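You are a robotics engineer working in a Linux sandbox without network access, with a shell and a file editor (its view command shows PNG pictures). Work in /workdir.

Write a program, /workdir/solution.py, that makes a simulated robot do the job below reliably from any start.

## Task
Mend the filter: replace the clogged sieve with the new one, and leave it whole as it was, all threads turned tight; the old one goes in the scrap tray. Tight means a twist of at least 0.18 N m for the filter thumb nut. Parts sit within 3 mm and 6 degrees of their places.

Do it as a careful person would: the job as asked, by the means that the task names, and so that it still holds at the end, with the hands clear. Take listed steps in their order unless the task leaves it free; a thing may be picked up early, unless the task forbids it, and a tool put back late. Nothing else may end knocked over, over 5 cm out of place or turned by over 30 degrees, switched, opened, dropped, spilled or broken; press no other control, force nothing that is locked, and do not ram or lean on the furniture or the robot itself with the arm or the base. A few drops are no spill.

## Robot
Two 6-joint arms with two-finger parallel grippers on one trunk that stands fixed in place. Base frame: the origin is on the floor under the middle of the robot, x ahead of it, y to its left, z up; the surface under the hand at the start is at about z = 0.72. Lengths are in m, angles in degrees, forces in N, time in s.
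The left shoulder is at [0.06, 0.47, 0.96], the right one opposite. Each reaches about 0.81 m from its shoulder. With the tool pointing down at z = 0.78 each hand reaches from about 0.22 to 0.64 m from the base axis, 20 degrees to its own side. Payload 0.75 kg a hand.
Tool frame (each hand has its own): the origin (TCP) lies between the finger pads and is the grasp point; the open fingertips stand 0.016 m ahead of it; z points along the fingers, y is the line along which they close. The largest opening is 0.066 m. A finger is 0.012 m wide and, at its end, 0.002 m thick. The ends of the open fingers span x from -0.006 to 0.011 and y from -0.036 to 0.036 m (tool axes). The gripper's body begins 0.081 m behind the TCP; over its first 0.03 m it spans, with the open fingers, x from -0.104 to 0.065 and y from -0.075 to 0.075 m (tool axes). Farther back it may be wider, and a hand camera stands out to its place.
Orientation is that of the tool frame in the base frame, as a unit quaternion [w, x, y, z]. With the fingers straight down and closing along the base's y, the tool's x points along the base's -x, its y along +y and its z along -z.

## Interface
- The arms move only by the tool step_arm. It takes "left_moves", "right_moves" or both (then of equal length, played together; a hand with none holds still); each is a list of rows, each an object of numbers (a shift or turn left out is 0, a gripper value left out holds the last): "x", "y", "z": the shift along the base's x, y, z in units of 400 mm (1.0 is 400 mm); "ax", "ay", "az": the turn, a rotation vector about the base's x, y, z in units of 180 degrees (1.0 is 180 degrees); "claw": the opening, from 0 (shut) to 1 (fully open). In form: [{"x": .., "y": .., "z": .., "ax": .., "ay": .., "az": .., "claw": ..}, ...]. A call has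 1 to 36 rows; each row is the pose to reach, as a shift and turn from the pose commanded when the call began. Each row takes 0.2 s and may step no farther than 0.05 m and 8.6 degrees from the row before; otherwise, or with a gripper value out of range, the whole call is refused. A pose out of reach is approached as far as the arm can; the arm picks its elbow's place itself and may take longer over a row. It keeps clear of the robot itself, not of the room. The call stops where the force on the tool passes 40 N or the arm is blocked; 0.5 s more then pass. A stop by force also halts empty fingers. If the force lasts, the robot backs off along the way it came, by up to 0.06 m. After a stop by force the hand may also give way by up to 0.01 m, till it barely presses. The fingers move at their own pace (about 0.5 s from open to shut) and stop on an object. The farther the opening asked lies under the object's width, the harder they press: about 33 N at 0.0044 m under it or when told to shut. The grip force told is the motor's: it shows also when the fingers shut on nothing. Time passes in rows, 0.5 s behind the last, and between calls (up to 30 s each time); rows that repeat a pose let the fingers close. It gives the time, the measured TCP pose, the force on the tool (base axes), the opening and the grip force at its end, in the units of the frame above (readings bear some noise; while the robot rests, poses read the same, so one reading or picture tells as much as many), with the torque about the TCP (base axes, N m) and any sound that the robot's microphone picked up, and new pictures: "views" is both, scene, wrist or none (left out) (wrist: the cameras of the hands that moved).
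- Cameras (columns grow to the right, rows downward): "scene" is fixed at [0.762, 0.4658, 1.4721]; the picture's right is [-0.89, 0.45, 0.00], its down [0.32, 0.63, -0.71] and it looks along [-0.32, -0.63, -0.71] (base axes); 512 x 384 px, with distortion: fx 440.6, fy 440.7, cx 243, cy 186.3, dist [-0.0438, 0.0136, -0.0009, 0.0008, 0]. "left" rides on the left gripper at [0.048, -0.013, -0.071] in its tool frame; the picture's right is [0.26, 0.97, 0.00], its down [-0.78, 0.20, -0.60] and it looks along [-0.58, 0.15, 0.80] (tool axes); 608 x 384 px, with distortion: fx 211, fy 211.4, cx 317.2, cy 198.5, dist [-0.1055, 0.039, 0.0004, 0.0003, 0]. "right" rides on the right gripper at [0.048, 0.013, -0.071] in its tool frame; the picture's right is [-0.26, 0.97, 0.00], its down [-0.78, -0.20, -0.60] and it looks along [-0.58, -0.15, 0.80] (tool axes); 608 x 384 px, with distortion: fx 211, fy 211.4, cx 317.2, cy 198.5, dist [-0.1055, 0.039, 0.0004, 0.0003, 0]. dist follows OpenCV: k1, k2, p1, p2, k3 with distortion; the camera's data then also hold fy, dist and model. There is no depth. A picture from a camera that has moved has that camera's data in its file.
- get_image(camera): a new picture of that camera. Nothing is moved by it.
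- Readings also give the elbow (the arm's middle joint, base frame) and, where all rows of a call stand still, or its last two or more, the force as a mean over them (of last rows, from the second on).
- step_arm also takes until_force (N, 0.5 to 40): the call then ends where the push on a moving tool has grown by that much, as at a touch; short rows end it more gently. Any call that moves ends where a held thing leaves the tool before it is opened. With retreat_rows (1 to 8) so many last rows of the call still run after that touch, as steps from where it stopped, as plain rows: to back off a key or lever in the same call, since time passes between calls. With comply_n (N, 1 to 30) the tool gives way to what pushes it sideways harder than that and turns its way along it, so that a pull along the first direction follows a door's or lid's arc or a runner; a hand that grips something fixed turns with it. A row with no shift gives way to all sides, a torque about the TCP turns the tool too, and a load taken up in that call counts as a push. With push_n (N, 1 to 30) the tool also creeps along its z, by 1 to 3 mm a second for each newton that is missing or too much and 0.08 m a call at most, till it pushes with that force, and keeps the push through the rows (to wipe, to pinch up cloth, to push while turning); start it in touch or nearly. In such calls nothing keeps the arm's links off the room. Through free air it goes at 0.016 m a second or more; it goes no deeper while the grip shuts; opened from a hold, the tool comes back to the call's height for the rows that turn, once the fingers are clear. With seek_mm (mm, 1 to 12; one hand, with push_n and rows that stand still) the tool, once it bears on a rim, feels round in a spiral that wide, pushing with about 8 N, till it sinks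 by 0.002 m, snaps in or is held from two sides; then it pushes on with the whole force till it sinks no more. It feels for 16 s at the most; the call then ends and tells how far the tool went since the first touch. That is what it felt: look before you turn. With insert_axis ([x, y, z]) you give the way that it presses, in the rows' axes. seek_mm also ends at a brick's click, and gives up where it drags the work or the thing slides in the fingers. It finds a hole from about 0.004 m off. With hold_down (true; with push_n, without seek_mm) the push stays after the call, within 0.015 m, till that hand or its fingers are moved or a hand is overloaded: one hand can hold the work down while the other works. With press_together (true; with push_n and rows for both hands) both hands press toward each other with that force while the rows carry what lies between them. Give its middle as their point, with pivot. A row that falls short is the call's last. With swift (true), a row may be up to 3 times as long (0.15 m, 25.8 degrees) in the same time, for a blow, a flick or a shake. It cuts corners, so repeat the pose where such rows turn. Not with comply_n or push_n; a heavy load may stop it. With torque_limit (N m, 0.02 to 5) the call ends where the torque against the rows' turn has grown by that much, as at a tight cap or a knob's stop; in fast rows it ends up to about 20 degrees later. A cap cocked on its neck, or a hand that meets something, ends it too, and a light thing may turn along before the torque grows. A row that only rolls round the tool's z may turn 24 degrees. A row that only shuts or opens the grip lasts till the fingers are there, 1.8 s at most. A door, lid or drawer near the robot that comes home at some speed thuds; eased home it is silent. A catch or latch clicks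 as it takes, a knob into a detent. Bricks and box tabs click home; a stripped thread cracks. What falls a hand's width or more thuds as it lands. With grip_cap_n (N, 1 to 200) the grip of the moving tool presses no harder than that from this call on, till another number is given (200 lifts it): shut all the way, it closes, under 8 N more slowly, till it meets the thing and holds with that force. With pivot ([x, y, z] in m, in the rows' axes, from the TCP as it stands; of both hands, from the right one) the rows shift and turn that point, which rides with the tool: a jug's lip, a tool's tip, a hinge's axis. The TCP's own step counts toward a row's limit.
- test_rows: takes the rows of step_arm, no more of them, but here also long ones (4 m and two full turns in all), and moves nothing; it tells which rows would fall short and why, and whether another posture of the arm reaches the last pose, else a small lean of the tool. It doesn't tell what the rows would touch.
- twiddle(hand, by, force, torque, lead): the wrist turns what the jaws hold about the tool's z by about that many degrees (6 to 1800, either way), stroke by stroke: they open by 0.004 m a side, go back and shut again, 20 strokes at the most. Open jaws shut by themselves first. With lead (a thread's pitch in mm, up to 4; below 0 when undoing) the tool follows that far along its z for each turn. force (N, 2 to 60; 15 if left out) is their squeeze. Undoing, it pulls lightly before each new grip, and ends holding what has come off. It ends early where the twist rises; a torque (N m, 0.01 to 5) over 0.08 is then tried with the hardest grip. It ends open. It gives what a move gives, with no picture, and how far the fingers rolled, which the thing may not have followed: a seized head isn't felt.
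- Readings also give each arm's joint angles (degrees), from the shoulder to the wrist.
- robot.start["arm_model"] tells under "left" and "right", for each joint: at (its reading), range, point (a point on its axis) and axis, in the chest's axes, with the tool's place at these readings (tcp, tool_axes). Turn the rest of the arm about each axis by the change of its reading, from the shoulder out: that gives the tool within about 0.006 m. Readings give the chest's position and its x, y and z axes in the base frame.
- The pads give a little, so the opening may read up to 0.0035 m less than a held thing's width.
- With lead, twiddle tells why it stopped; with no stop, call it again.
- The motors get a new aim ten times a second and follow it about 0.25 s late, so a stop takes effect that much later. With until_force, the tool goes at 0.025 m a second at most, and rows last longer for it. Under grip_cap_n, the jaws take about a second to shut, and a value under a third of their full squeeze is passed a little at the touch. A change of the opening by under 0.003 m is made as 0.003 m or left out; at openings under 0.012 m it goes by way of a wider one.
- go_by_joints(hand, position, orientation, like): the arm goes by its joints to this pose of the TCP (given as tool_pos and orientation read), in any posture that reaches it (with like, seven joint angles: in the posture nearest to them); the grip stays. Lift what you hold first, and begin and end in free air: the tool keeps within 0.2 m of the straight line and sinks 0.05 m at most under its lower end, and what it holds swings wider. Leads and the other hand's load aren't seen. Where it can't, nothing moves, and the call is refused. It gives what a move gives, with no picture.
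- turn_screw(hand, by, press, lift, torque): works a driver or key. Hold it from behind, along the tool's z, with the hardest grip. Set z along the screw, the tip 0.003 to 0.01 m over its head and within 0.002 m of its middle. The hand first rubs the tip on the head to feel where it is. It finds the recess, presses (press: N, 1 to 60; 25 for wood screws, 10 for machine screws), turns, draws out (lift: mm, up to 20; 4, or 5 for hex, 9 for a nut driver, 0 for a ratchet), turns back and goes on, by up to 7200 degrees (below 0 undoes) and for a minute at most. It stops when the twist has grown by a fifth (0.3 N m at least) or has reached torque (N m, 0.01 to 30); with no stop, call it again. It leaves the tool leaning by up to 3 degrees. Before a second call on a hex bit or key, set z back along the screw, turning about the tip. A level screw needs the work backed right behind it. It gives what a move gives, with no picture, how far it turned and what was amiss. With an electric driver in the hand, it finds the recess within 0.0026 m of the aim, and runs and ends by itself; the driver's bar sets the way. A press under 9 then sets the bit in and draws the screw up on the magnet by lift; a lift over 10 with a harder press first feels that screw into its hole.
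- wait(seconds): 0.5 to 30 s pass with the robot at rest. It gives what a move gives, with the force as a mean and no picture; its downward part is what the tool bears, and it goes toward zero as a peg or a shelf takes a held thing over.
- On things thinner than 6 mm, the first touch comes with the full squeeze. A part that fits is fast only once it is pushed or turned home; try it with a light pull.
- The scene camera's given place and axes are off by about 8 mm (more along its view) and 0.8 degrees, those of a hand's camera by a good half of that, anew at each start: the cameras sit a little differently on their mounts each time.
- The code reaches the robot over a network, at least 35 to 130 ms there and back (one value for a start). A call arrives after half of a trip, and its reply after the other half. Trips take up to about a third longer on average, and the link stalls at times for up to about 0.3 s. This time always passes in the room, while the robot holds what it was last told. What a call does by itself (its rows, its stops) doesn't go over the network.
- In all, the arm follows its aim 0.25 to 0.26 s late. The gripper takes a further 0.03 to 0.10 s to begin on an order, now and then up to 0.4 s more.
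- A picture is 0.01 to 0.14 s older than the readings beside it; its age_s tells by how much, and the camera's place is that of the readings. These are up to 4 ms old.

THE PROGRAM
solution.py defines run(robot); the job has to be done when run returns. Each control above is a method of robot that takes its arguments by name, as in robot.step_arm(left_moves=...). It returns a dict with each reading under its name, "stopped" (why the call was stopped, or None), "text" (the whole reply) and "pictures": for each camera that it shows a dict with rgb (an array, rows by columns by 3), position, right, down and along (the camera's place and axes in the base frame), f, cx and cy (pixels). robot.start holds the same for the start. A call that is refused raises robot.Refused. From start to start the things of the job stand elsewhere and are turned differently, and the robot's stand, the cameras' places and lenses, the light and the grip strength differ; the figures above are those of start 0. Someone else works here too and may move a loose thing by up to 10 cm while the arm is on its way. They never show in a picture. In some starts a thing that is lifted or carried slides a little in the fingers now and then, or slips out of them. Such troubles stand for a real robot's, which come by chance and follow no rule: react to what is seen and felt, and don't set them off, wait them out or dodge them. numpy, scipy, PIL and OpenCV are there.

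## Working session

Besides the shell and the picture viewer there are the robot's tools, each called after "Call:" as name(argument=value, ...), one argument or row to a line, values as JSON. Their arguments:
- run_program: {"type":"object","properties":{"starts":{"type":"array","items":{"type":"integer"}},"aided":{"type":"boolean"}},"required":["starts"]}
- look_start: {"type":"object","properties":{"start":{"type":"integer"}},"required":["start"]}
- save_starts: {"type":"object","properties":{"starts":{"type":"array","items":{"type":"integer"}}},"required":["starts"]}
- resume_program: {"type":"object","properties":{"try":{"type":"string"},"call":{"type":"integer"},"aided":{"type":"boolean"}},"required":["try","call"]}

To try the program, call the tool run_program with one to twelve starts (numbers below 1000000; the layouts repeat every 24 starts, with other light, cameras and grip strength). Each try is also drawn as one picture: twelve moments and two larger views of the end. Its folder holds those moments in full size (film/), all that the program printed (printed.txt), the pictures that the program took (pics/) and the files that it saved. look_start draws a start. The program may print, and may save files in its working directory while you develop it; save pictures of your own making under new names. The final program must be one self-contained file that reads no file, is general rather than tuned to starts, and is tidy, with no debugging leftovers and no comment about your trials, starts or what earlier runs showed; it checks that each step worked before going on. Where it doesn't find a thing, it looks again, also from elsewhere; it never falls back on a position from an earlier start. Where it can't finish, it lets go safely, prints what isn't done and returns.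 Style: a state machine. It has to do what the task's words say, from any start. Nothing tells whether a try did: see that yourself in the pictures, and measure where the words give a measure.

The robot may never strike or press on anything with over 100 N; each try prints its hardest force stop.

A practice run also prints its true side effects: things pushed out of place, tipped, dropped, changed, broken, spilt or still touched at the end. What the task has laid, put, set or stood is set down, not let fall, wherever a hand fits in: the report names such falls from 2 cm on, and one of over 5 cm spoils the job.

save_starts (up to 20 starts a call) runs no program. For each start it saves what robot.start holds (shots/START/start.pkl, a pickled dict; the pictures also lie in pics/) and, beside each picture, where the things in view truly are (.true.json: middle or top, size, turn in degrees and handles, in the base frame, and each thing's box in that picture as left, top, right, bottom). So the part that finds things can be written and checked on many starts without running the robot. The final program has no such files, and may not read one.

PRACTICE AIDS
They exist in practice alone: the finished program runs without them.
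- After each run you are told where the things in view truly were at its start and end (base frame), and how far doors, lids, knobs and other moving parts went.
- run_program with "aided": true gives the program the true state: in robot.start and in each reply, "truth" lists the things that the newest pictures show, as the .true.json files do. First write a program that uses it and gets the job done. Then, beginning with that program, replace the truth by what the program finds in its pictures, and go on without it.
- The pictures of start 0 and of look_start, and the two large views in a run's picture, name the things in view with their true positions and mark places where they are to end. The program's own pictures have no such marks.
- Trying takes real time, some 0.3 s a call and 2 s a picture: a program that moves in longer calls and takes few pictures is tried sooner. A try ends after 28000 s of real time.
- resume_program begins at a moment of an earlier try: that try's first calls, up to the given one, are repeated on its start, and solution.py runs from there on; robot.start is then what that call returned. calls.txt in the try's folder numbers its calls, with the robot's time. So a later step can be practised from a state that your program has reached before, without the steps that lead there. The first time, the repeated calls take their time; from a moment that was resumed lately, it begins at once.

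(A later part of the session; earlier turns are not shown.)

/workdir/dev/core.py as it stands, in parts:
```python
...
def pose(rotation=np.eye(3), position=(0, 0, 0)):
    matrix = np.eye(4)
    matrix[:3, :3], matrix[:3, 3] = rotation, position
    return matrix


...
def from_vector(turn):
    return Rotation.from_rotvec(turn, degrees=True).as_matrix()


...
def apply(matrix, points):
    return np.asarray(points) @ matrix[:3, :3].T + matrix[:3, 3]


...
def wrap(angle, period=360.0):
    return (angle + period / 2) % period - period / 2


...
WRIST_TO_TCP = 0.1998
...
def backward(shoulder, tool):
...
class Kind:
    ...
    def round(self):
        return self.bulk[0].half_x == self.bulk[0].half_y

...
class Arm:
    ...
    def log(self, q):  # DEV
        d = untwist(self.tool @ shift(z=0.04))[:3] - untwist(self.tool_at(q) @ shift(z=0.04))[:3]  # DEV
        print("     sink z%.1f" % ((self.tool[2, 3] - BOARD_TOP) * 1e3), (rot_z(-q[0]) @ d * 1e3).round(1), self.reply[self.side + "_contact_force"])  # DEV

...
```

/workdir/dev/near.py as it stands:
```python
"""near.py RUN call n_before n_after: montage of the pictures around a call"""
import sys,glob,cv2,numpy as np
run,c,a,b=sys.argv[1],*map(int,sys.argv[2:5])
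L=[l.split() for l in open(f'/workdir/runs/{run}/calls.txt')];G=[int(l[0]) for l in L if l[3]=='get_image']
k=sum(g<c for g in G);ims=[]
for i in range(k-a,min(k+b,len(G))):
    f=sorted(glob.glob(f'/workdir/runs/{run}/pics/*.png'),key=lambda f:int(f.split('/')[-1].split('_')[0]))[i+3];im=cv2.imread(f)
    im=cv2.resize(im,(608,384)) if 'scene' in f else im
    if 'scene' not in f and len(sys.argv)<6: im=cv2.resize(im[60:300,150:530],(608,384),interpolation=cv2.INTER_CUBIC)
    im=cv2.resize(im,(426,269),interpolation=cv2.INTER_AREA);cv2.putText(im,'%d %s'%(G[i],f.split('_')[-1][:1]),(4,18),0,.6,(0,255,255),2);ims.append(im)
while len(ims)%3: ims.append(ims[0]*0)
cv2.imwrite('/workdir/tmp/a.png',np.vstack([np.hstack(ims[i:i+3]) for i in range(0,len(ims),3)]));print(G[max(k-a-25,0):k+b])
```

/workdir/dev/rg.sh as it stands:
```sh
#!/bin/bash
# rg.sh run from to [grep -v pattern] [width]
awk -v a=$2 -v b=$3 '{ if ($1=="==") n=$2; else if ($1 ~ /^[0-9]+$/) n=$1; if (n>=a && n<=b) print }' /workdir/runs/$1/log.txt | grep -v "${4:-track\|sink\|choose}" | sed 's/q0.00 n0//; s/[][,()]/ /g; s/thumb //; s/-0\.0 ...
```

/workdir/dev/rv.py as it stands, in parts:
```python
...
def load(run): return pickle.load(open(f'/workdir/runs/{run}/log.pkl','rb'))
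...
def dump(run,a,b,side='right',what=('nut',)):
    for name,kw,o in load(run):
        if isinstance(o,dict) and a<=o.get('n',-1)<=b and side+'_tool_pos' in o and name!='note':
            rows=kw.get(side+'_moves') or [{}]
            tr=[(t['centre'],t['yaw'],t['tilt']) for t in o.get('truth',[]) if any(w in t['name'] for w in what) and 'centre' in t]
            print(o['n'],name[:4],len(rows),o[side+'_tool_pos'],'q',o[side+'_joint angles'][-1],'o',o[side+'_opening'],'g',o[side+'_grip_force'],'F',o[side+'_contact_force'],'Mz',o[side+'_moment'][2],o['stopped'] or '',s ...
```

```bash
cd /workdir; cat src/20_vision.py
```

```text
# --------------------------------------------------------------------------------------
# Vision: edge models of the things are fitted to the pictures.
# --------------------------------------------------------------------------------------

RED, CYAN, BLUE, YELLOW, OCHRE, DARK, LIGHT, CREAM, GLASS, SHADE = range(10)
HUES = np.array([(1, -0.5, -0.5), (-1, 0.5, 0.5), (-0.5, -0.5, 1), (0.5, 0.5, -1), (0, 1.2, -1.2),
                 (-0.33, -0.33, -0.33), (0.33, 0.33, 0.33), (2, 0, -1.5), (-2.2, 0, 1.5),
                 (1.5, 0, -0.6)], np.float32)
EITHER_WAY = np.isin(range(10), (GLASS, SHADE))     # these may also rise across their edge


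class Shot:
    """A picture, balanced so that the board is white, and the pose of its camera."""

    def __init__(self, picture):
        self.focal = np.array([picture["f"], picture.get("fy", picture["f"])])
        self.centre = np.array([picture["cx"], picture["cy"]])
        self.dist = np.array(picture.get("dist", np.zeros(5)), float)
        left, _, right = np.linalg.svd(
            np.array([picture["right"], picture["down"], picture["along"]]).T)
        self.camera = pose(left @ right, picture["position"])
        rgb = np.asarray(picture["rgb"], np.float32)
        smooth = cv2.blur(rgb, (5, 5)).reshape(-1, 3)
        grey = smooth[smooth.min(1) >= 0.72 * smooth.max(1)]
        level = grey.sum(1)
        low, high = np.percentile(level, [75, 96])
        white = np.median(grey[(level >= low) & (level <= high)], axis=0)
        self.image = cv2.GaussianBlur(rgb / np.maximum(white, 40), (0, 0), 0.6)
        self.size = np.array(self.image.shape[1::-1])
        self.hidden = np.zeros(self.image.shape[:2], bool)
        self._slopes = {}

    def pixels(self, points):
        """Pixels of points given in the camera's frame."""
        x = points[..., :2] / np.maximum(points[..., 2:], 1e-3)
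        a, b = x[..., :1], x[..., 1:]
        r = a * a + b * b
        k1, k2, p1, p2, k3 = self.dist
        skew = np.concatenate([2 * p1 * a * b + p2 * (r + 2 * a * a),
                               p1 * (r + 2 * b * b) + 2 * p2 * a * b], -1)
        return (x * (1 + r * (k1 + r * (k2 + r * k3))) + skew) * self.focal + self.centre

    def project(self, points):
        return self.pixels(apply(inverse(self.camera), points))

    def on_plane(self, pixels, height):
        """Where the rays through the pixels meet a level plane."""
        pixels = np.asarray(pixels, float)
        ray = np.concatenate([(pixels - self.centre) / self.focal,
                              np.ones(pixels.shape[:-1] + (1,))], -1)
        for _ in range(15):
            ray[..., :2] += 0.8 * (pixels - self.pixels(ray)) / self.focal
        ray = ray @ self.camera[:3, :3].T
        eye = self.camera[:3, 3]
        return eye + ray * (height - eye[2]) / np.minimum(ray[..., 2:], -1e-3)

    def index(self, pixels):
        """Rows, columns and whether each pixel is in plain view."""
        inside = ((pixels > 3) & (pixels < self.size - 4)).all(-1)
        cell = np.clip(pixels + 0.5, 0, self.size - 1).astype(int)
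        return cell[..., 1], cell[..., 0], inside & ~self.hidden[cell[..., 1], cell[..., 0]]

    def colours(self, pixels):
        pixels = np.clip(pixels, -1e4, 1e4).astype(np.float32)
        return cv2.remap(self.image, pixels[..., 0], pixels[..., 1], cv2.INTER_CUBIC,
                         borderMode=cv2.BORDER_REPLICATE)

    def slopes(self, blur):
        """Slopes of each hue, scaled so that they equal the contrast of a step."""
        if blur not in self._slopes:
            hues = cv2.GaussianBlur(self.image, (0, 0), blur) @ HUES.T
            hues *= 2.5 * float(np.hypot(blur, 1.2))
            self._slopes[blur] = np.gradient(hues, axis=1), np.gradient(hues, axis=0)
        return self._slopes[blur]

    def hide(self, points, margin):
        """Leave out what lies behind the convex hull of these points."""
        hull = cv2.convexHull(self.project(points).clip(-3000, 3000).astype(np.int32))
        mask = cv2.fillConvexPoly(np.zeros(self.hidden.shape, np.uint8), hull, 1)
        self.hidden |= cv2.dilate(mask, np.ones((2 * margin + 1,) * 2, np.uint8)) > 0


def circle(radius, x=0.0, count=36):
    angles = (np.arange(count) + 0.5) * 2 * np.pi / count
    return np.c_[x + radius * np.cos(angles), radius * np.sin(angles)]


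def oblong(half_x, half_y, radius, count=4):
    corners = [(1, 1), (-1, 1), (-1, -1), (1, -1)]
    return np.array([(sx * (half_x - radius) + radius * np.cos(angle),
                      sy * (half_y - radius) + radius * np.sin(angle))
                     for k, (sx, sy) in enumerate(corners)
                     for angle in (np.linspace(0, 1, count) + k) * np.pi / 2])


class Prism:
    """An upright convex solid. `far`, `near`, `foot` and `side` give the hue that falls off
    outwards across the far and near top edge, the near bottom edge and the outline's sides."""

    def __init__(self, outline, bottom, top, far=None, near=None, foot=None, side=None,
                 opaque=True, step=0.003):
        self.outline, self.bottom, self.top, self.step = outline, bottom, top, step
        self.far, self.near, self.foot, self.side, self.opaque = far, near, foot, side, opaque
        sides = np.roll(outline, -1, 0) - outline
        self.along = np.c_[unit(sides), np.zeros(len(sides))]
        self.out = np.cross(self.along, UP)
        counts = np.maximum(1, np.round(np.linalg.norm(sides, axis=1) / step)).astype(int)
        self.face = np.repeat(np.arange(len(sides)), counts)
        parts = np.concatenate([(np.arange(n) + 0.5) / n for n in counts])
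        self.rim = outline[self.face] + sides[self.face] * parts[:, None]
        self.normals = np.r_[self.out, [UP, -UP]]
        self.offsets = np.r_[(self.out[:, :2] * outline).sum(1), top, -bottom]

    def edges(self, eye):
        """Points, tangents, outward directions and hue of each edge as seen from `eye`."""
        facing = self.out @ eye > self.offsets[:-2]
        front = facing[self.face]
        for chosen, height, hue in ((~front, self.top, self.far), (front, self.top, self.near),
                                    (front, self.bottom, self.foot)):
            if hue is not None and chosen.any():
                face = self.face[chosen]
                yield (np.c_[self.rim[chosen], np.full(len(face), height)],
                       self.along[face], self.out[face], hue)
        if self.side is not None:
            heights = np.arange(self.bottom + self.step / 2, self.top, self.step)
            ones = np.ones((len(heights), 1))
            for k in np.nonzero(facing != np.roll(facing, 1))[0]:
                yield (np.c_[ones * self.outline[k], heights], ones * UP,
                       ones * unit(self.out[k] + self.out[k - 1]), self.side)

    def covers(self, eye, points, grow=0.0):
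        """Whether the solid stands between the eye and each point."""
        rays = points - eye
        rates = rays @ self.normals.T
        times = (self.offsets + grow - self.normals @ eye) / np.where(rates == 0, 1e-12, rates)
        end = 1 - 0.0015 / np.linalg.norm(rays, axis=1)
        return (np.where(rates < 0, times, 0).max(1)
                < np.minimum(np.where(rates >= 0, times, 1).min(1), end))

    def distance(self, points):
        return (points @ self.normals.T - self.offsets).max(-1)


class Line:
    """A straight edge that is always in view."""
    opaque = False

    def __init__(self, start, end, outward, hue, count):
        ones = np.ones((count, 1))
        self.edge = (np.linspace(start, end, count), ones * unit(np.subtract(end, start)),
                     ones * outward, hue)

    def edges(self, eye):
        yield self.edge


@dataclass
class Fit:
    pose: np.ndarray
    quality: float          # the share of the model's edge that was found, 0 to 1
    count: int              # edge points in view
    information: np.ndarray  # inverse covariance of a twist in the model's frame


def spread(shifts, turns, frame=np.eye(4)):
    """Columns of twists that span how far a pose may be off along and about `frame`'s axes."""
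    columns = np.zeros((6, 6))
    columns[:3, :3] = frame[:3, :3] * shifts
    columns[3:, 3:] = frame[:3, :3] * turns
    columns[:3, 3:] = np.cross(frame[:3, 3], np.radians(columns[3:, 3:]).T).T
    return columns


def visible_edges(shot, model, place, others=(), masked=True):
    """The model's edge points in view, with their pixels, normals in the picture and hues."""
    seen = inverse(shot.camera) @ place
    eye = inverse(seen)[:3, 3]
    pieces = []
    for solid in model:
        for points, along, out, hue in solid.edges(eye):
            free = np.ones(len(points), bool)
            for other in model:
                if other is not solid and other.opaque and solid.opaque:
                    free &= ~other.covers(eye, points + 0.0005 * out)
            pieces.append((points[free], along[free], out[free], np.full(free.sum(), hue)))
    if not pieces:
        return np.zeros((0, 3)), np.zeros((0, 2)), np.zeros((0, 2)), np.zeros(0, int)
    points, along, out, hues = (np.concatenate(piece) for piece in zip(*pieces))
    pixels = shot.pixels(apply(seen, points))
    normals = unit(shot.pixels(apply(seen, points + 1e-4 * along)) - pixels) @ [[0, -1], [1, 0]]
    outward = shot.pixels(apply(seen, points + 1e-4 * out)) - pixels
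    normals *= np.sign((outward * normals).sum(1))[:, None]
    free = apply(seen, points)[:, 2] > 0.02
    if masked:
        free &= shot.index(pixels)[2]
    for solids, where in others:
        into = inverse(where) @ place
        for solid in solids:
            if solid.opaque:
                free &= ~solid.covers(apply(into, eye), apply(into, points), 0.001)
    return points[free], pixels[free], normals[free], hues[free]


def nearest_edges(shot, pixels, normals, hues, reach):
    """Offset along each normal, and strength, of the best edge within `reach` pixels."""
    steps = np.arange(-reach - 1, reach + 1.01, 0.5)
    profile = (shot.colours(pixels[:, None] + normals[:, None] * steps[:, None])
               * HUES[hues][:, None]).sum(2)
    fall = profile[:, :-2] - profile[:, 2:]
    fall = np.where(EITHER_WAY[hues, None], np.abs(fall), fall)
    before, middle, after, steps = fall[:, :-2], fall[:, 1:-1], fall[:, 2:], steps[2:-2]
    peaks = np.where((middle >= before) & (middle >= after), np.maximum(middle, 0), 0)
    best = (np.sqrt(peaks) * np.exp(-0.5 * (steps / reach) ** 2)).argmax(1)
    at = np.arange(len(pixels)), best
    curve = np.minimum(before[at] - 2 * middle[at] + after[at], -1e-6)
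    return steps[best] + 0.5 * np.clip(0.5 * (before[at] - after[at]) / curve, -1, 1), peaks[at]


def hunt(shot, model, place, doubt, others=(), seed=0, size=500):
    """A coarse search over the poses that `doubt` allows; returns their coefficients."""
    random = np.random.default_rng(seed)
    points, _, normals, hues = visible_edges(shot, model, place, others, masked=False)
    if len(points) < 8:
        return np.zeros(6)
    some = random.permutation(len(points))[:160]
    points, normals, hues = points[some], normals[some], hues[some]
    seen = inverse(shot.camera) @ place
    trials = random.normal(size=(4 * size, 6))
    trials[0] = 0
    for blur, jitter in ((4, 0.15), (4, 0.1), (2.5, 0.08), (2.5, 0.05), (2.5, 0.04),
                         (1.2, 0.03), (1.2, 0.02), (1.2, 0.0)):
        twists = trials @ doubt.T
        moved = points @ from_vector(twists[:, 3:]).transpose(0, 2, 1) + twists[:, None, :3]
        rows, columns, free = shot.index(shot.pixels(apply(seen, moved)))
        right, down = shot.slopes(blur)
        fall = -(right[rows, columns, hues] * normals[:, 0]
                 + down[rows, columns, hues] * normals[:, 1])
        fall = np.where(EITHER_WAY[hues], np.abs(fall), fall)
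        scores = np.where(free, np.tanh(fall / 0.15), 0.2).mean(1) - 0.004 * (trials ** 2).sum(1)
        elite = trials[np.argsort(-scores)[:size // 12]]
        a, b, c = elite[random.integers(len(elite), size=(3, size))]
        trials = a + 0.5 * (b - c) + jitter * random.normal(size=(size, 6))
        trials[:len(elite)] = elite
    return trials[0]


def refine(shot, model, place, doubt, others=(), start=np.zeros(6), reaches=(6, 4, 3, 3, 3)):
    """Pull the model's edges onto the picture's, within what `doubt` allows."""
    state = np.array(start, float)
    for reach in reaches:
        current = place @ twist(doubt @ state)
        points, pixels, normals, hues = visible_edges(shot, model, current, others)
        if len(points) < 8:
            return Fit(current, 0.0, len(points), np.zeros((6, 6)))
        offsets, strength = nearest_edges(shot, pixels, normals, hues, reach)
        rates = np.stack([((shot.project(apply(current @ twist(step), points)) - pixels)
                           * normals).sum(1) / step.sum()
                          for step in np.diag([1e-5] * 3 + [1e-3] * 3)], 1)
        trust = np.clip(strength / 0.06, 0, 1) * (strength > 0.012)
        scaled, change = rates @ doubt, np.zeros(6)
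        for _ in range(6):
            weights = trust / (1 + ((offsets - scaled @ change) / (0.25 * reach)) ** 2) ** 2
            change = np.linalg.solve(scaled.T @ (scaled * weights[:, None]) + np.eye(6),
                                     scaled.T @ (weights * offsets) - state)
        state += change
    misses = offsets - scaled @ change
    quality = (np.clip(strength / 0.04, 0, 1) * np.exp(-0.5 * (misses / 0.8) ** 2)).mean()
    return Fit(place @ twist(doubt @ state), float(quality), len(points),
               rates.T @ (rates * weights[:, None]))


def locate(shot, model, place, doubt, others=(), hunts=1, enough=0.75):
    """The best fit near `place`: by refining first, then after coarse searches."""
    best = refine(shot, model, place, doubt, others)
    for seed in range(hunts):
        if best.quality >= enough and best.count >= 30:
            break
        fit = refine(shot, model, place, doubt, others,
                     hunt(shot, model, place, doubt, others, seed))
        best = max(best, fit, key=lambda f: f.quality * min(f.count, 30))
    return best


# --------------------------------------------------------------------------------------
# Search: the pictures' colours are laid out on a level plane and matched with outlines.
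# --------------------------------------------------------------------------------------

def ramp(values, low, high):
    return np.clip((values - low) / (high - low), 0, 1)


def likeness(colours, name):
    """How much each colour is like the named one, from 0 to 1."""
    level = colours.mean(-1)
    r, g, b = np.moveaxis(colours, -1, 0) / (3 * level + 0.15)
    if name == "red":
        return ramp(r - np.maximum(g, b), 0.1, 0.2) * ramp(g - b, 0.14, 0.08)
    if name == "yellow":
        return ramp(np.minimum(r, g) - b, 0.1, 0.18) * ramp(r - g, 0.16, 0.1)
    if name == "brown":
        return ramp(g - b, 0.03, 0.07) * ramp(r - g, 0.03, 0.07) * ramp(level, 0.7, 0.55)
    if name == "blue":
        return ramp(b - g, 0.12, 0.2)
    if name == "table":
        return ramp(b - r, 0.07, 0.14)
    if name == "glass":
        return ramp(g - r, 0.012, 0.035) * ramp(b - r, 0.15, 0.11) * ramp(level, 0.45, 0.6)
    neutral = ramp(np.ptp([r, g, b], axis=0), 0.1, 0.05)
    if name == "black":
        return ramp(level, 0.5, 0.35) * neutral
    return ramp(level, 0.5, 0.7) * neutral


class Plan:
    """A square grid of cells round a point, seen from above."""

    def __init__(self, middle, half, cell):
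        self.cell = cell
        steps = np.arange(-half, half + cell / 2, cell)
        self.xy = np.asarray(middle)[:2] + np.stack(np.meshgrid(steps, steps), -1)

    def paint(self, shots, height, name):
        """Likeness to a colour of what the pictures show at each cell, and where they show it."""
        total, count = np.zeros((2,) + self.xy.shape[:2], np.float32)
        points = np.concatenate([self.xy, np.full(total.shape + (1,), height)], -1)
        for shot in shots:
            seen = apply(inverse(shot.camera), points)
            pixels = shot.pixels(seen).clip(-1e4, 1e4)
            shown = shot.index(pixels)[2] & (seen[..., 2] > 0.02)
            total += shown * likeness(shot.colours(pixels).clip(0), name)
            count += shown
        return total / np.maximum(count, 1), count > 0

    def peaks(self, scores, yaws, height, count, apart=0.02):
        """The best poses, with their scores, in a stack of one score map for each yaw."""
        best, which, found = np.max(scores, 0), np.argmax(scores, 0), []
        for _ in range(count):
            at = np.unravel_index(best.argmax(), best.shape)
            found.append((float(best[at]), pose(rot_z(yaws[which[at]]), (*self.xy[at], height))))
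            best[np.linalg.norm(self.xy - self.xy[at], axis=-1) < apart] = -9
        return found

    def match(self, inside, outside, block, band, yaws):
        """Score maps for a block's outline: `inside` in it, `outside` in a band round it."""
        half = self.cell * np.ceil((np.hypot(block.half_x, block.half_y) + band) / self.cell)
        xy = Plan((0, 0), half, self.cell).xy
        scores = []
        for yaw in yaws:
            gap = block.level_gap(xy @ rot_z(yaw)[:2, :2])
            masks = (gap < 0) & (gap > -3 * band), (gap > 0) & (gap < band)
            scores.append(sum(cv2.filter2D(evidence.astype(np.float32), -1, mask / mask.sum(),
                                           borderType=cv2.BORDER_CONSTANT)
                              for evidence, mask in zip((inside, outside), masks)) / 2)
        return np.array(scores)
```

```bash
cd /workdir; python - <<'E'
import pickle,numpy as np
L=pickle.load(open('runs/049_start55/log.pkl','rb'))
for n,kw,o in L:
    if isinstance(o,dict) and 444<=o.get('n',0)<=451:
        T={t['name']:(t['centre'],t['yaw'],t['tilt']) for t in o.get('truth',[]) if 'centre' in t}
        print(o['n'],n,o.get('time_s'),o.get('left_tool_pos'),o.get('left_contact_force'),len(kw.get('left_moves',[])),T.get('filter housing'),T.get('baffle ring'))
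        if o['n']==447: print(o['text'][:500]);print([np.round([r['x']*400,r['y']*400,r['z']*400]).tolist() for r in kw['left_moves']])
E
grep -c "left the tool" runs/04*/log.txt | grep -v ":0" | tr '\n' ' '; grep -B0 -A3 "^STOPPED.*left the tool" runs/04*/log.txt | grep "==" | cut -c6-90;  dev/rg.sh 049_start53 0 2000 'sink\|choose\|track' 120 | grep -B9 -A9 "Setback"
```

```text
runs/040_start3/log.txt:2 runs/042_start0/log.txt:4 runs/042_start7/log.txt:2 runs/045_start1/log.txt:5 runs/047_start27/log.txt:2 runs/047_start33/log.txt:2 runs/047_start41/log.txt:2 runs/049_start55/log.txt:2 040_start3/log.txt-== 908 t1280 recover thumb nut +0.06 [2s]
042_start0/log.txt-== 1421 t2017 recover thumb nut +0.06 [32s]
042_start7/log.txt-== 1273 t1524 recover thumb nut -0.06 [28s]
045_start1/log.txt-== 981 t1356 recover thumb nut +0.06 [23s]
045_start1/log.txt-== 985 t1361 choose thumb nut +0.06 [23s]
045_start1/log.txt-== 985 t1361 screw_on thumb nut +0.06 [23s]
045_start1/log.txt-== 1009 t1390 recover thumb nut +0.06 [23s]
047_start27/log.txt-== 338 t462 recover clamp bar +0.00 [11s]
047_start33/log.txt-== 261 t377 recover thumb nut +0.06 [11s]
047_start41/log.txt-== 967 t1253 recover thumb nut +0.06 [23s]
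049_start55/log.txt-== 447 t562 recover baffle ring +0.00 [17s]
 451 l recognise new sieve q0.83 n101 0.2 0.2 1.2 | 0 -0.3 -0.4 o30.0 F 6.0 -3.9 -1.0 Mz 0.14 0.634 0.075 0.755 -136.0 0
 453 l pull 1.4 o10.3 F 14.4 -9.9 -4.4 Mz -0.01 0.632 0.077 0.756 -136.0 1 
 454 l pull 7.9 o10.3 F 9.4 -5.9 -5.9 Mz -0.05 0.632 0.078 0.763 -135.0 1 
 456 l hold q0.91 n73 0.5 0.3 1.3 | 0.2 -0.2 0 o10.3 F 16.6 -11.6 -5.7 Mz 0.05 0.632 0.076 0.77 -136.0 0 
== 456 t0 fit new sieve +0.00 18s 
 461 l hold q0.89 n72 -0.3 0.1 0.2 | 0.1 0 0.0 o10.3 F 1.5 -2.8 3.4 Mz 0.02 0.392 -0.061 0.803 -143.0 0 
 464 l over gate 0.1 0.1 1.3 | 0.2 0.1 0.1 o10.3 F 6.3 -10.6 -4.2 Mz 0.07 0.392 -0.061 0.802 -143.0 0 
 472 l in gate -1.4 -0.1 -7.9 | -0.2 0.3 0.3 o10.3 F -3.1 5.1 2.8 Mz -0.05 0.391 -0.06 0.789 -144.0 0 
 483 l rests 3.5 o10.3 F -6.6 11.1 7.5 Mz 0.08 0.392 -0.062 0.771 -144.0 0 
Setback: the new sieve doesn't go home
== 483 t648 recover new sieve +0.00 18s 
RECOVER new sieve 0.0103 0.3871 -0.059 0.7954 
== 485 t650 fit new sieve +0.00 18s 
 490 l hold q0.88 n79 0.3 0.1 -3.3 | 0.1 -0.9 0 o10.3 F 2.3 -1.6 3.3 Mz 0.07 0.393 -0.06 0.801 -144.0 1 
 491 l over gate 0.1 0.5 1.6 | 0.1 -0.9 -0.1 o10.3 F -1.6 0.2 -1.7 Mz 0.02 0.392 -0.061 0.801 -145.0 2 
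 499 l in gate 0.4 -0.6 -5.5 | 0.3 0 -0.4 o10.3 F -1.0 1.4 3.7 Mz -0.08 0.392 -0.062 0.794 -145.0 1 
 512 l rests 0.4 o10.3 F 0.3 -1.3 8.0 Mz -0.05 0.392 -0.062 0.771 -144.0 0 
 515 l examine new sieve q0.73 n23 -0.3 0.2 0.1 | 0 -0.1 0 o30.4 F -0.6 0.1 -6.5 Mz 0.03 0.392 -0.061 0.771 -144.0 0 
SITS new sieve 0.1Traceback (most recent call last):
  File "<stdin>", line 2, in <module>
ModuleNotFoundError: No module named 'core'
```

```bash
cd /workdir; PYTHONPATH=dev python - <<'E'
import pickle,numpy as np
L=pickle.load(open('runs/049_start55/log.pkl','rb'))
for n,kw,o in L:
    if isinstance(o,dict) and n!='note' and 444<=o.get('n',0)<=451:
        T={t['name']:(t['centre'],t['yaw'],t['tilt']) for t in o.get('truth',[]) if 'centre' in t}
        print(o['n'],n,o.get('time_s'),o.get('left_tool_pos'),o.get('left_contact_force'),len(kw.get('left_moves',[])),T.get('filter housing'),T.get('baffle ring'))
        if o['n']==447: print([np.round([r['x']*400,r['y']*400,r['z']*400]).tolist() for r in kw['left_moves']])
E
for r in 049_start53 049_start50 049_start62 049_start68 049_start66; do echo $r $(grep "^==" runs/$r/log.txt | grep -v choose | awk '{printf "%s:%s ",$2,substr($4,1,5)}'); done | cut -c1-520
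```

```text
049_start53 0:find_ 1:surve 34:unscr 174:set_d 189:unscr 312:set_d 326:take 338:set_d 353:take 366:set_d 381:take 398:set_d 412:take 426:scrap 442:take 456:fit 483:recov 485:fit 515:take 528:fit 558:take 573:fit 617:take 628:fit 672:take 685:fit 704:screw 795:take 807:fit 829:screw 1392:tight 1447:tight 1494:inspe
049_start50 0:find_ 1:surve 34:unscr 157:set_d 174:unscr 367:set_d 386:take 410:set_d 425:take 437:set_d 454:take 469:set_d 484:take 496:scrap 511:take 526:fit 559:take 571:fit 613:take 628:fit 675:take 688:fit 724:take 738:fit 758:screw 855:take 876:fit 905:screw 1094:tight 1126:tight 1178:inspe
049_start62 0:find_ 1:surve 34:unscr 152:set_d 167:unscr 345:set_d 360:take 372:set_d 388:take 406:set_d 422:take 438:set_d 453:take 466:scrap 482:take 498:fit 528:take 544:fit 576:take 595:fit 640:take 651:fit 694:take 709:fit 729:screw 835:take 848:fit 876:screw 1100:tight 1142:tight 1191:inspe
049_start68 0:find_ 1:surve 34:unscr 148:set_d 165:unscr 312:set_d 328:take 344:set_d 359:take 372:set_d 387:take 403:set_d 419:take 431:scrap 447:take 460:fit 492:take 507:fit 541:take 554:fit 614:take 629:fit 674:take 686:fit 708:screw 806:take 819:fit 841:screw 1022:tight 1060:tight 1105:inspe
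049_start66 0:find_ 1:surve 36:unscr 151:set_d 166:unscr 292:set_d 308:take 321:set_d 338:take 354:set_d 368:take 385:set_d 400:take 412:scrap 428:take 432:take 446:fit 479:take 495:fit 527:take 549:fit 592:take 604:fit 644:take 656:fit 677:screw 766:take 779:fit 798:screw 981:tight 1022:tight 1072:inspeTraceback (most recent call last):
  File "<stdin>", line 2, in <module>
  File "/workdir/dev/core.py", line 5, in <module>
    import cv2
ModuleNotFoundError: No module named 'cv2'
```

```bash
cd /workdir; python - <<'E'
import sys;sys.path.insert(0,'dev')
import pickle,numpy as np
L=pickle.load(open('runs/049_start55/log.pkl','rb'))
for n,kw,o in L:
    if isinstance(o,dict) and n!='note' and 444<=o.get('n',0)<=451:
        T={t['name']:(t['centre'],t['yaw'],t['tilt']) for t in o.get('truth',[]) if 'centre' in t}
        print(o['n'],n,o.get('time_s'),o.get('left_tool_pos'),o.get('left_contact_force'),len(kw.get('left_moves',[])),T.get('filter housing'),T.get('baffle ring'))
        if o['n']==447: print([np.round([r['x']*400,r['y']*400,r['z']*400]).tolist() for r in kw['left_moves']])
E
dev/rg.sh 049_start53 829 1392 'sink\|choose\|track\|step' 78 | cut -c1-72 | sed 's/ o[0-9].*//' | paste - - | head -50
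```

```text
444 step_arm 557.9 [0.5353, 0.111, 0.8394] [17.7, -11.9, -2.4] 4 ([0.543, 0.116, 0.78], -107.0, 0) ([0.537, 0.118, 0.817], -107.0, 1)
445 get_image None None None 0 ([0.543, 0.116, 0.78], -107.0, 0) ([0.537, 0.118, 0.817], -107.0, 1)
446 step_arm 558.9 [0.5349, 0.1111, 0.8537] [15.7, -12.9, -2.2] 1 ([0.543, 0.116, 0.78], -107.0, 0) ([0.536, 0.118, 0.831], -107.0, 1)
447 step_arm 561.8 [0.4783, 0.1934, 0.8558] [-1.3, -0.7, -0.4] 9 ([0.543, 0.116, 0.78], -107.0, 0) ([0.481, 0.144, 0.746], -165.0, 34)
[[-7.0, 17.0, -2.0], [-18.0, 31.0, -3.0], [-29.0, 46.0, -4.0], [-39.0, 61.0, -5.0], [-50.0, 76.0, -6.0], [-60.0, 91.0, -7.0], [-71.0, 106.0, -8.0], [-81.0, 121.0, -9.0], [-91.0, 136.0, -10.0]]
448 go_by_joints 562.6 [0.4783, 0.1935, 0.856] [3.7, -1.6, -1.9] 0 ([0.543, 0.116, 0.78], -107.0, 0) ([0.481, 0.144, 0.746], -165.0, 34)
449 get_image None None None 0 ([0.543, 0.116, 0.78], -107.0, 0) ([0.481, 0.144, 0.746], -165.0, 34)
450 step_arm 564.2 [0.4784, 0.1936, 0.8561] [6.3, -4.1, -1.4] 3 ([0.543, 0.116, 0.78], -107.0, 0) ([0.481, 0.144, 0.746], -165.0, 34)
451 step_arm 565.6 [0.4774, 0.1949, 0.8877] [-0.4, 0.2, -6.3] 4 ([0.543, 0.116, 0.78], -107.0, 0) ([0.481, 0.144, 0.746], -165.0, 34)
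 829 r examine nut q0.95 n66 -0.2 0.3 0.3 | 0 0.1 0	SITS nut 0.3
== 829 t0 screw_on nut +0.06 23s 	 831 r nut 7.5 q0.94 n66 0.1 0.1 1.2 | -0.1 0 0
 835 r nut 7.5 q0.92 n60 0.4 -0.4 1.4 | 0 0 0	 847 r nut 7.5 q0.90 n54 0.5 -0.6 1.4 | -0.1 0 0
 859 r grasped 1.5 askew 0 -1.4 0 2.5 | 1.0 1.0 0	 865 r rolled -0.5 -1.4 3.7 | -1.0 1.8 -0.7
 868 r nut 6.5 q0.87 n61 0.7 -0.1 1.6 | -0.1 0 0	 880 r nut 6.5 q0.89 n61 0.4 -0.1 1.3 | 0 -0.1 0
 892 r nut 6.5 q0.88 n59 0.6 0 1.3 | 0 0 0.0	 904 r nut 6.5 q0.87 n58 0.6 -0.2 1.6 | 0 -0.1 0
 916 r grasped 2.3 askew 0 -2.3 -0.1 2.7 | 0.6 2.3 0	 922 r rolled -1.7 -1.3 0.7 | -1.3 2.3 -0.9
 925 r nut 5.4 q0.87 n61 0.7 0 1.1 | 0 0 0	 937 r nut 5.4 q0.85 n60 0.8 0 1.6 | 0 0 0
 949 r grasped 2.1 askew 0 -1.7 -0.2 3.7 | 0.8 3.0 0	 955 r rolled -1.4 -1.7 0.6 | -1.4 2.8 -1.0
 958 r nut 4.3 q0.87 n60 0.6 -0.2 1.7 | -0.1 0 0	 970 r nut 4.3 q0.87 n60 0.7 -0.2 1.8 | -0.1 -0.1 0
 982 r grasped 2.4 askew 0 -1.7 0.3 2.5 | 1.2 3.4 -0.1	 988 r rolled -1.3 -1.2 0.1 | -1.5 3.5 -0.5
 992 r nut 3.2 q0.85 n62 0.5 -0.2 1.3 | -0.2 -0.1 0	 1004 r nut 3.2 q0.87 n60 0.5 -0.1 1.2 | -0.1 -0.1 0
 1016 r nut 3.2 q0.86 n63 0.4 -0.2 1.1 | -0.1 -0.1 0	 1028 r nut 3.2 q0.82 n61 0.7 -0.3 1.4 | -0.1 -0.1 0
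 1040 r nut 3.2 q0.86 n63 0.4 -0.1 1.1 | -0.1 -0.1 0	 1052 r nut 3.2 q0.84 n64 0.5 -0.1 1.0 | -0.1 -0.1 0
 1064 r grasped 2.9 askew 0 -2.7 0.1 2.9 | 1.7 3.7 0.2	 1091 r rolled -2.9 -1.2 -0.1 | -1.2 3.8 -0.3
 1094 r nut 2.1 q0.81 n64 0.3 -0.1 1.3 | -0.1 -0.1 0	 1107 r nut 2.1 q0.82 n66 0.4 -0.2 1.0 | -0.1 0 0.0
 1119 r nut 2.1 q0.80 n66 0.5 -0.2 0.8 | -0.1 -0.1 0	 1132 r nut 2.1 q0.77 n65 0.5 -0.2 1.1 | -0.1 -0.1 0
 1144 r nut 2.1 q0.81 n66 0.4 -0.1 1.0 | -0.1 0 0	 1157 r nut 2.1 q0.84 n66 0.3 -0.1 1.0 | -0.1 0 0
 1169 r grasped 3.3 askew 0 -2.0 0.2 0.3 | 1.8 4.3 0.1	 1196 r rolled -1.7 -1.1 0.3 | -1.6 4.5 0
 1200 r nut 1.0 q0.87 n66 0.4 -0.2 1.0 | 0 0.0 0	 1213 r nut 1.0 q0.89 n61 0.5 -0.3 1.2 | 0 0 0.0
 1226 r nut 1.0 q0.86 n66 0.4 -0.3 1.2 | -0.1 0 0.0	 1239 r nut 1.0 q0.88 n63 0.6 -0.2 1.3 | -0.1 0.1 0
 1252 r nut 1.0 q0.87 n66 0.5 -0.3 1.4 | 0 0.1 0	 1265 r nut 1.0 q0.87 n63 0.3 -0.2 1.3 | 0 0 0
 1277 r grasped 3.7 askew 0 -3.8 0.1 4.7 | 1.5 3.5 0	 1304 r rolled -3.2 -2.4 1.6 | -1.4 3.6 -0.2
 1308 r nut 0 q0.87 n60 0.5 -0.4 1.5 | 0 0.0 0	 1321 r nut 0 q0.88 n63 0.4 -0.3 1.4 | 0 0.1 0
 1334 r nut 0 q0.84 n62 0.5 -0.3 1.3 | 0 0.1 0	 1347 r nut 0 q0.87 n65 0.6 -0.3 1.4 | -0.1 0 0
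 1360 r nut 0 q0.81 n62 0.6 -0.4 1.3 | 0 0 0.0	 1373 r nut 0 q0.86 n62 0.6 -0.3 1.5 | 0 0 0.0
 1385 r grasped 3.0 askew 0 -2.5 -0.3 3.7 | 1.5 3.6 -0.1	== 1392 t1694 tighten nut +0.06 29s 
```

```bash
cd /workdir; cat dev/dq.py | head -40; python - <<'E'
import sys;sys.path.insert(0,'dev')
import pickle,numpy as np,re,collections
L=pickle.load(open('runs/049_start53/log.pkl','rb'))
c=collections.Counter()
for n,kw,o in L:
    if isinstance(o,dict) and n=='step_arm':
        c[re.sub(r'-?[\d.]+','#',o['text'].split('\n')[0])[:150]]+=1
print(c.most_common(8))
E
```

```text
import sys;sys.path.insert(0,'/workdir/dev')
from rv import *
run,a,b,side=sys.argv[1],int(sys.argv[2]),int(sys.argv[3]),sys.argv[4]
what=sys.argv[5:] or ['nut']
sh=np.array([.06,.47 if side=='left' else -.47,.96])
for name,kw,o in load(run):
    if isinstance(o,dict) and a<=o.get('n',-1)<=b and name!='note':
        if name=='get_image': print(o['n'],'pic');continue
        rows=kw.get(side+'_moves') or [{}]
        p=np.array(o[side+'_tool_pos'])
        tr=[(t['centre'],t['yaw'],t['tilt']) for t in o.get('truth',[]) if any(w in t['name'] for w in what) and 'centre' in t]
        tr=min(tr,key=lambda e:np.hypot(*(np.array(e[0])-p)[:2])) if tr else ''
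        q=np.delete(o[side+'_joint angles'],2)
        print(o['n'],name[:2],len(rows),'t%.1f'%o['time_s'],(p*1e3).round(1),'q',q,'o%.1f'%(o[side+'_opening']*1e3),'g',o[side+'_grip_force'],'F',o[side+'_contact_force'],'Mz',o[side+'_moment'][2],o['stopped'] or '',str(tr).replace(' ',''),[l[:80] for l in o['text'].splitlines() if not l.startswith(('left','right','chest','time_s','truth'))] or '')
[('time_s: #', 1334)]
```

```bash
cd /workdir; cat > dev/drift.py <<'E'
import sys;sys.path.insert(0,'/workdir/dev')
from core import *
import pickle
np.set_printoptions(precision=1,suppress=True,linewidth=160,floatmode='fixed')
run,side,a,b,ev=sys.argv[1],sys.argv[2],*map(int,sys.argv[3:6])
L=pickle.load(open(f'/workdir/runs/{run}/log.pkl','rb'));sh=np.array([.06,.47 if side=='left' else -.47,.96]);sg=np.array([-1,1,1,-1,1,-1] if side=='left' else [1]*6)
cmd=None;acc=[]
for n,kw,o in L:
    if not isinstance(o,dict) or n in('note','start'): continue
    if n=='go_by_joints' and kw['hand']==side:
        w,x,y,z=kw['orientation'];cmd=pose(Rotation.from_quat([x,y,z,w]).as_matrix(),kw['position'])
    if n=='step_arm' and side+'_moves' in kw and cmd is not None:
        r=kw[side+'_moves'][-1];cmd=pose(from_vector(np.array([r['ax'],r['ay'],r['az']])*180)@cmd[:3,:3],cmd[:3,3]+np.array([r['x'],r['y'],r['z']])*.4)
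        q=np.delete(o[side+'_joint angles'],2)*sg;qc=backward(sh,cmd);d=wrap(q-qc)
        extra=[l[:110] for l in o['text'].splitlines() if not l.startswith(('left','right','chest','time_s','truth'))]
        if a<=o['n']<=b:
            acc.append(d);st=np.linalg.norm(apply(cmd,(0,0,-WRIST_TO_TCP))-sh)
            if len(acc)>=ev or extra: print(o['n'],np.mean(acc,0),'cmd',qc,'%.4f'%st,extra or '');acc=[]
E
python dev/drift.py 049_start53 right 700 1499 30
```

```text
733 [ 0.2  0.7  0.9 -0.0 -0.1 -0.3] cmd [50.6 29.3 88.0  0.6 60.3 97.6] 0.4748 
766 [ 0.2  0.9  1.0 -0.0 -0.3 -0.3] cmd [ 50.4  29.7  87.9   1.1  60.5 -60.1] 0.4753 
799 [ 0.1  0.9  1.0  0.0 -0.3 -0.4] cmd [32.8 54.9 53.8 -5.3 66.9 82.9] 0.5645 
836 [ 0.1  0.9  1.2 -0.1 -0.4  0.1] cmd [  50.9   53.2   41.1    1.0   80.8 -133.6] 0.5854 
867 [ 0.2  0.9  2.0 -0.1 -0.8 -0.2] cmd [  50.8   52.7   45.0    1.2   77.3 -165.7] 0.5797 
900 [ 0.2  1.1  2.2 -0.1 -0.9 -0.1] cmd [  50.9   52.2   44.8    1.0   77.3 -165.5] 0.5800 
932 [ 0.2  1.0  2.0 -0.0 -0.8 -0.1] cmd [  50.8   51.6   46.4    1.3   75.8 -165.4] 0.5776 
964 [ 0.1  1.0  1.9 -0.0 -0.9 -0.3] cmd [  50.8   50.9   47.9    1.4   74.4 -165.6] 0.5751 
996 [ 0.2  0.9  1.7 -0.0 -0.7 -0.2] cmd [  50.7   50.4   49.2    1.4   73.0 -164.9] 0.5728 
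1029 [ 0.2  0.9  1.8  0.0 -0.8 -0.1] cmd [  50.6   50.4   49.2    1.6   73.2 -166.3] 0.5729 
1061 [ 0.1  1.0  1.7 -0.0 -0.6 -0.0] cmd [  50.5   50.2   49.6    1.8   72.8 -166.8] 0.5721 
1091 [ 0.2  1.1  1.4 -0.1 -0.9 -0.8] cmd [ 50.6  49.9  50.3   1.9  72.9 150.0] 0.5709 
1124 [ 0.1  0.9  1.7 -0.0 -0.6 -0.0] cmd [  50.6   51.1   48.1    1.6   74.5 -166.2] 0.5748 
1156 [ 0.1  1.0  1.7 -0.1 -0.7 -0.3] cmd [  50.6   50.4   49.5    1.8   73.8 -165.3] 0.5724 
1187 [ 0.2  0.8  1.2 -0.1 -0.5 -0.4] cmd [50.6 50.5 49.9  1.8 73.1 44.6] 0.5717 
1219 [ 0.1  0.9  1.6  0.0 -0.7 -0.2] cmd [  50.6   50.7   49.1    1.5   73.4 -165.0] 0.5730 
1251 [ 0.1  0.9  1.9  0.0 -0.8 -0.1] cmd [  50.6   50.2   50.5    1.6   73.0 -164.9] 0.5707 
1283 [ 0.1  0.8  2.1 -0.0 -1.0 -0.2] cmd [ 50.7  50.7  49.3   1.6  74.3 -95.5] 0.5727 
1314 [ 0.1  0.9  1.5 -0.0 -0.9 -0.4] cmd [  50.6   51.0   48.8    1.6   74.1 -165.1] 0.5736 
1346 [ 0.1  0.8  1.9 -0.0 -0.8 -0.1] cmd [  50.6   50.2   50.2    1.6   73.7 -165.1] 0.5711 
1379 [ 0.1  0.8  1.9  0.1 -0.7 -0.0] cmd [  50.6   51.0   48.9    1.7   74.0 -166.1] 0.5733 
1411 [ 0.1  0.8  2.0 -0.1 -1.0 -0.2] cmd [  50.7   54.5   42.3    1.5   80.6 -152.0] 0.5837 
1442 [ 0.2  0.8  1.7 -0.2 -0.8 -0.1] cmd [  50.9   53.3   45.4    1.3   78.0 -118.1] 0.5791 
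1474 [ 0.2  0.8  1.0 -0.2 -0.5 -0.2] cmd [  50.5   29.8   88.9    0.9   60.2 -135.9] 0.4719 
```

```bash
cd /workdir; cat > dev/drift2.py <<'E'
import sys,glob;sys.path.insert(0,'/workdir/dev')
from core import *
import pickle
D={}
for f in sorted(glob.glob('/workdir/runs/04[679]_*/log.pkl')):
  L=pickle.load(open(f,'rb'));cmd={};last={}
  for n,kw,o in L:
    if not isinstance(o,dict) or n in('note','start'): continue
    if n=='go_by_joints':
        w,x,y,z=kw['orientation'];cmd[kw['hand']]=pose(Rotation.from_quat([x,y,z,w]).as_matrix(),kw['position'])
    if n=='step_arm':
        side='left' if 'left_moves' in kw else 'right'
        if side not in cmd: continue
        sh=np.array([.06,.47 if side=='left' else -.47,.96]);sg=np.array([-1,1,1,-1,1,-1] if side=='left' else [1]*6)
        r=kw[side+'_moves'][-1];c=cmd[side];c=cmd[side]=pose(from_vector(np.array([r['ax'],r['ay'],r['az']])*180)@c[:3,:3],c[:3,3]+np.array([r['x'],r['y'],r['z']])*.4)
        if o['stopped'] or 'out of reach' in o['text']: del cmd[side];continue
        q=np.delete(o[side+'_joint angles'],2)*sg;qc=backward(sh,c)
        pq,pc=last.get(side,(q,qc));last[side]=q,qc
        D.setdefault((f.split('/')[-2],side),[]).append(np.r_[qc,q,pc,pq,r['claw'],len(kw[side+'_moves']),o['n']])
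pickle.dump({k:np.array(v) for k,v in D.items()},open('/workdir/tmp/drift.pkl','wb'))
E
python dev/drift2.py; cat > /tmp/d3.py <<'E'
import pickle,numpy as np
np.set_printoptions(precision=1,suppress=True,linewidth=200,floatmode='fixed',nanstr=' - ')
D=pickle.load(open('/workdir/tmp/drift.pkl','rb'));B=[0,38,42,46,50,55,62,70,80,100,160];print(B)
for k,a in list(D.items()):
    a=a[a[:,24]>0]
    if len(a)<300 or k[0][:3]=='046': continue
    d=a[:,6:12]-a[:,:6];i=np.digitize(a[:,2],B)-1
    f=lambda j:np.array([d[i==b,j].mean() if (i==b).sum()>8 else np.nan for b in range(len(B)-1)])
    print(k[0][9:],k[1][0],f(2),f(4))
E
python /tmp/d3.py
```

```text
[0, 38, 42, 46, 50, 55, 62, 70, 80, 100, 160]
27 l [ -  0.5 0.2 0.6 0.4 0.9 0.5 0.2 0.3 0.5] [  -   0.0  0.1  0.1 -0.1 -0.2  0.1  0.1  0.2  0.0]
30 r [0.3 0.7 1.0 1.0  -  0.9 0.4  -  0.6 0.6] [ 0.1 -0.0 -0.3 -0.2   -  -0.1  0.0   -   0.0 -0.0]
33 r [-0.0  0.4  0.7  0.8  0.4   -    -   0.5  0.6  0.5] [ 0.3  0.2 -0.0  0.0  0.1   -    -   0.0 -0.2  0.0]
34 r [ -   -  0.3 0.9 0.7  -  0.5 0.0 0.5 0.4] [  -    -   0.1 -0.1 -0.1   -   0.1  0.4  0.0  0.3]
35 l [ -  1.0 1.6 2.2 1.9 0.7 1.0 1.0 0.6 0.3] [  -  -0.3 -0.6 -0.9 -0.8 -0.1 -0.3 -0.3 -0.1  0.0]
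36 l [-0.1  0.8  0.9  1.0   -   0.6  0.1  0.5  0.2  0.3] [ 0.2 -0.3 -0.6 -0.7   -  -0.1  0.2 -0.3  0.1 -0.1]
39 l [  -    -    -    -   0.1 -0.4  0.5  0.2  0.2  0.2] [  -    -    -    -   0.1  0.4 -0.0  0.0 -0.1 -0.1]
40 l [  -  -0.1  0.4   -    -  -0.2  0.4  0.5  0.2  0.1] [  -   0.3  0.1   -    -   0.4  0.1 -0.0  0.1  0.2]
41 r [0.2 0.4 0.8 0.9 0.9  -   -  0.5  -  0.5] [ 0.4  0.2 -0.0 -0.0 -0.1   -    -   0.1   -   0.2]
53 r [ -  1.2 2.0 1.8 1.3  -  0.6 0.7 0.7 0.6] [  -  -0.4 -0.8 -0.7 -0.4   -   0.1 -0.1 -0.2 -0.0]
62 r [0.3 0.9 1.0 0.1  -  0.2  -  0.6 0.6 0.5] [ 0.2 -0.1 -0.3  0.4   -   0.4   -  -0.2 -0.1  0.0]
68 r [0.1 0.6  -   -  0.9  -  0.7  -  0.7 0.6] [ 0.3  0.1   -    -  -0.3   -  -0.1   -  -0.0 -0.1]
```

```bash
cd /workdir; cat > /tmp/d3.py <<'E'
import pickle,numpy as np
np.set_printoptions(precision=1,suppress=True,linewidth=200,floatmode='fixed',nanstr=' - ')
D=pickle.load(open('/workdir/tmp/drift.pkl','rb'))
for k,a in list(D.items()):
    if len(a)<300 or k[0][:3]=='046' or k[0][-2:] not in('53','35','27','62','33'): continue
    d=a[:,6:12]-a[:,:6];i=(a[:,-1]//100).astype(int)
    f=lambda v:np.array([v[i==b].mean() if (i==b).sum()>8 else np.nan for b in range(15)])
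    print(k[0][9:],k[1][0],'elb ',f(a[:,2]).round());print('   min ',np.array([a[i==b,2].min() if (i==b).any() else np.nan for b in range(15)]));print('   off ',f(d[:,2]));print('   wri ',f(d[:,4]))
E
python /tmp/d3.py
```

```text
27 l elb  [68.0 63.0 44.0 69.0 73.0 72.0 68.0 74.0 55.0 54.0 57.0 74.0   -    -    - ]
   min  [38.4 39.3 41.2 40.6 38.1 58.1 59.5 69.1 44.1 50.8 48.0 59.1   -    -    - ]
   off  [0.6 0.5 0.3 0.3 0.5 0.5 0.5 0.1 0.2 0.4 0.3 0.5  -   -   - ]
   wri  [-0.0  0.0  0.1  0.2  0.1 -0.1 -0.1  0.2  0.2  0.0  0.1 -0.4   -    -    - ]
33 r elb  [72.0 65.0 39.0 54.0 76.0 62.0 58.0 69.0 72.0 41.0 41.0 65.0   -    -    - ]
   min  [39.7 39.4 35.7 39.0 38.7 43.6 39.2 45.7 37.5 37.9 39.0 36.6   -    -    - ]
   off  [0.6 0.4 0.3 0.7 0.5 0.4 0.4 0.3 0.4 0.5 0.4 0.3  -   -   - ]
   wri  [ 0.0  0.1  0.3 -0.1  0.1 -0.0  0.0  0.3  0.2  0.3  0.5  0.2   -    -    - ]
35 l elb  [67.0 62.0 41.0 74.0 70.0 65.0 67.0 65.0 45.0 49.0 49.0 49.0 46.0 61.0   - ]
   min  [38.9 39.2 38.5 38.5 40.4 48.7 53.1 40.7 36.9 48.0 47.9 42.7 37.8 39.6   - ]
   off  [0.7 0.7 0.7 0.7 0.6 0.9 1.2 1.3 2.2 2.2 2.1 1.9 1.6 1.2  - ]
   wri  [-0.1 -0.1 -0.1 -0.2 -0.2 -0.3 -0.5 -0.4 -0.9 -0.9 -0.9 -0.8 -0.5 -0.3   - ]
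53 r elb  [85.0 82.0 41.0 66.0 98.0 78.0 71.0 87.0 45.0 47.0 50.0 49.0 49.0 49.0 66.0]
   min  [43.9 38.3 39.7 38.6 62.8 59.6 53.7 50.4 38.8 44.8 49.0 47.8 48.2 38.2 41.2]
   off  [0.6 0.5 0.5 0.6 0.4 0.6 0.7 1.0 1.8 1.8 1.6 1.5 1.8 1.9 1.3]
   wri  [-0.2  0.0  0.1  0.2  0.2 -0.0 -0.2 -0.2 -0.7 -0.8 -0.7 -0.6 -0.9 -0.8 -0.6]
62 r elb  [71.0 66.0 37.0 58.0 66.0 53.0 57.0 75.0 62.0 44.0 44.0 61.0   -    -    - ]
   min  [38.9 38.7 33.6 34.6 39.0 39.1 42.2 69.8 39.2 42.2 42.3 38.7   -    -    - ]
   off  [0.5 0.6 0.4 0.4 0.3 0.2 0.4 0.6 0.6 0.9 0.7 1.0  -   -   - ]
   wri  [-0.0  0.1  0.1  0.2  0.2  0.2 -0.0 -0.2 -0.2 -0.3 -0.2 -0.5   -    -    - ]
```

```bash
cd /workdir; python dev/near.py 048_start51 328 3 3 && cp tmp/a.png tmp/b1.png; python dev/near.py 048_start53 970 2 1 && cp tmp/a.png tmp/b2.png; python dev/near.py 048_start55 1140 2 1 && cp tmp/a.png tmp/b3.png;  python dev/near.py 048_start66 1392 2 1 && python -c "
import cv2,numpy as np
cv2.imwrite('tmp/a.png',np.vstack([cv2.imread('tmp/%s.png'%n) for n in('b1','b2','b3','a')]))"
```

```text
[43, 60, 72, 83, 95, 106, 118, 130, 143, 147, 149, 158, 162, 167, 183, 199, 212, 224, 236, 257, 276, 298, 303, 305, 314, 317, 319, 324, 332, 334, 336]
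[676, 678, 682, 695, 708, 720, 733, 744, 756, 768, 770, 773, 777, 781, 802, 815, 828, 841, 854, 867, 880, 893, 906, 919, 932, 945, 958, 974]
[756, 770, 782, 802, 815, 836, 852, 869, 871, 876, 880, 884, 908, 910, 914, 935, 948, 959, 973, 986, 1023, 1058, 1070, 1085, 1100, 1112, 1124, 1144]
[888, 910, 923, 936, 949, 962, 975, 995, 1018, 1061, 1074, 1087, 1101, 1114, 1128, 1173, 1187, 1200, 1244, 1262, 1276, 1290, 1303, 1318, 1341, 1366, 1379, 1397]
```

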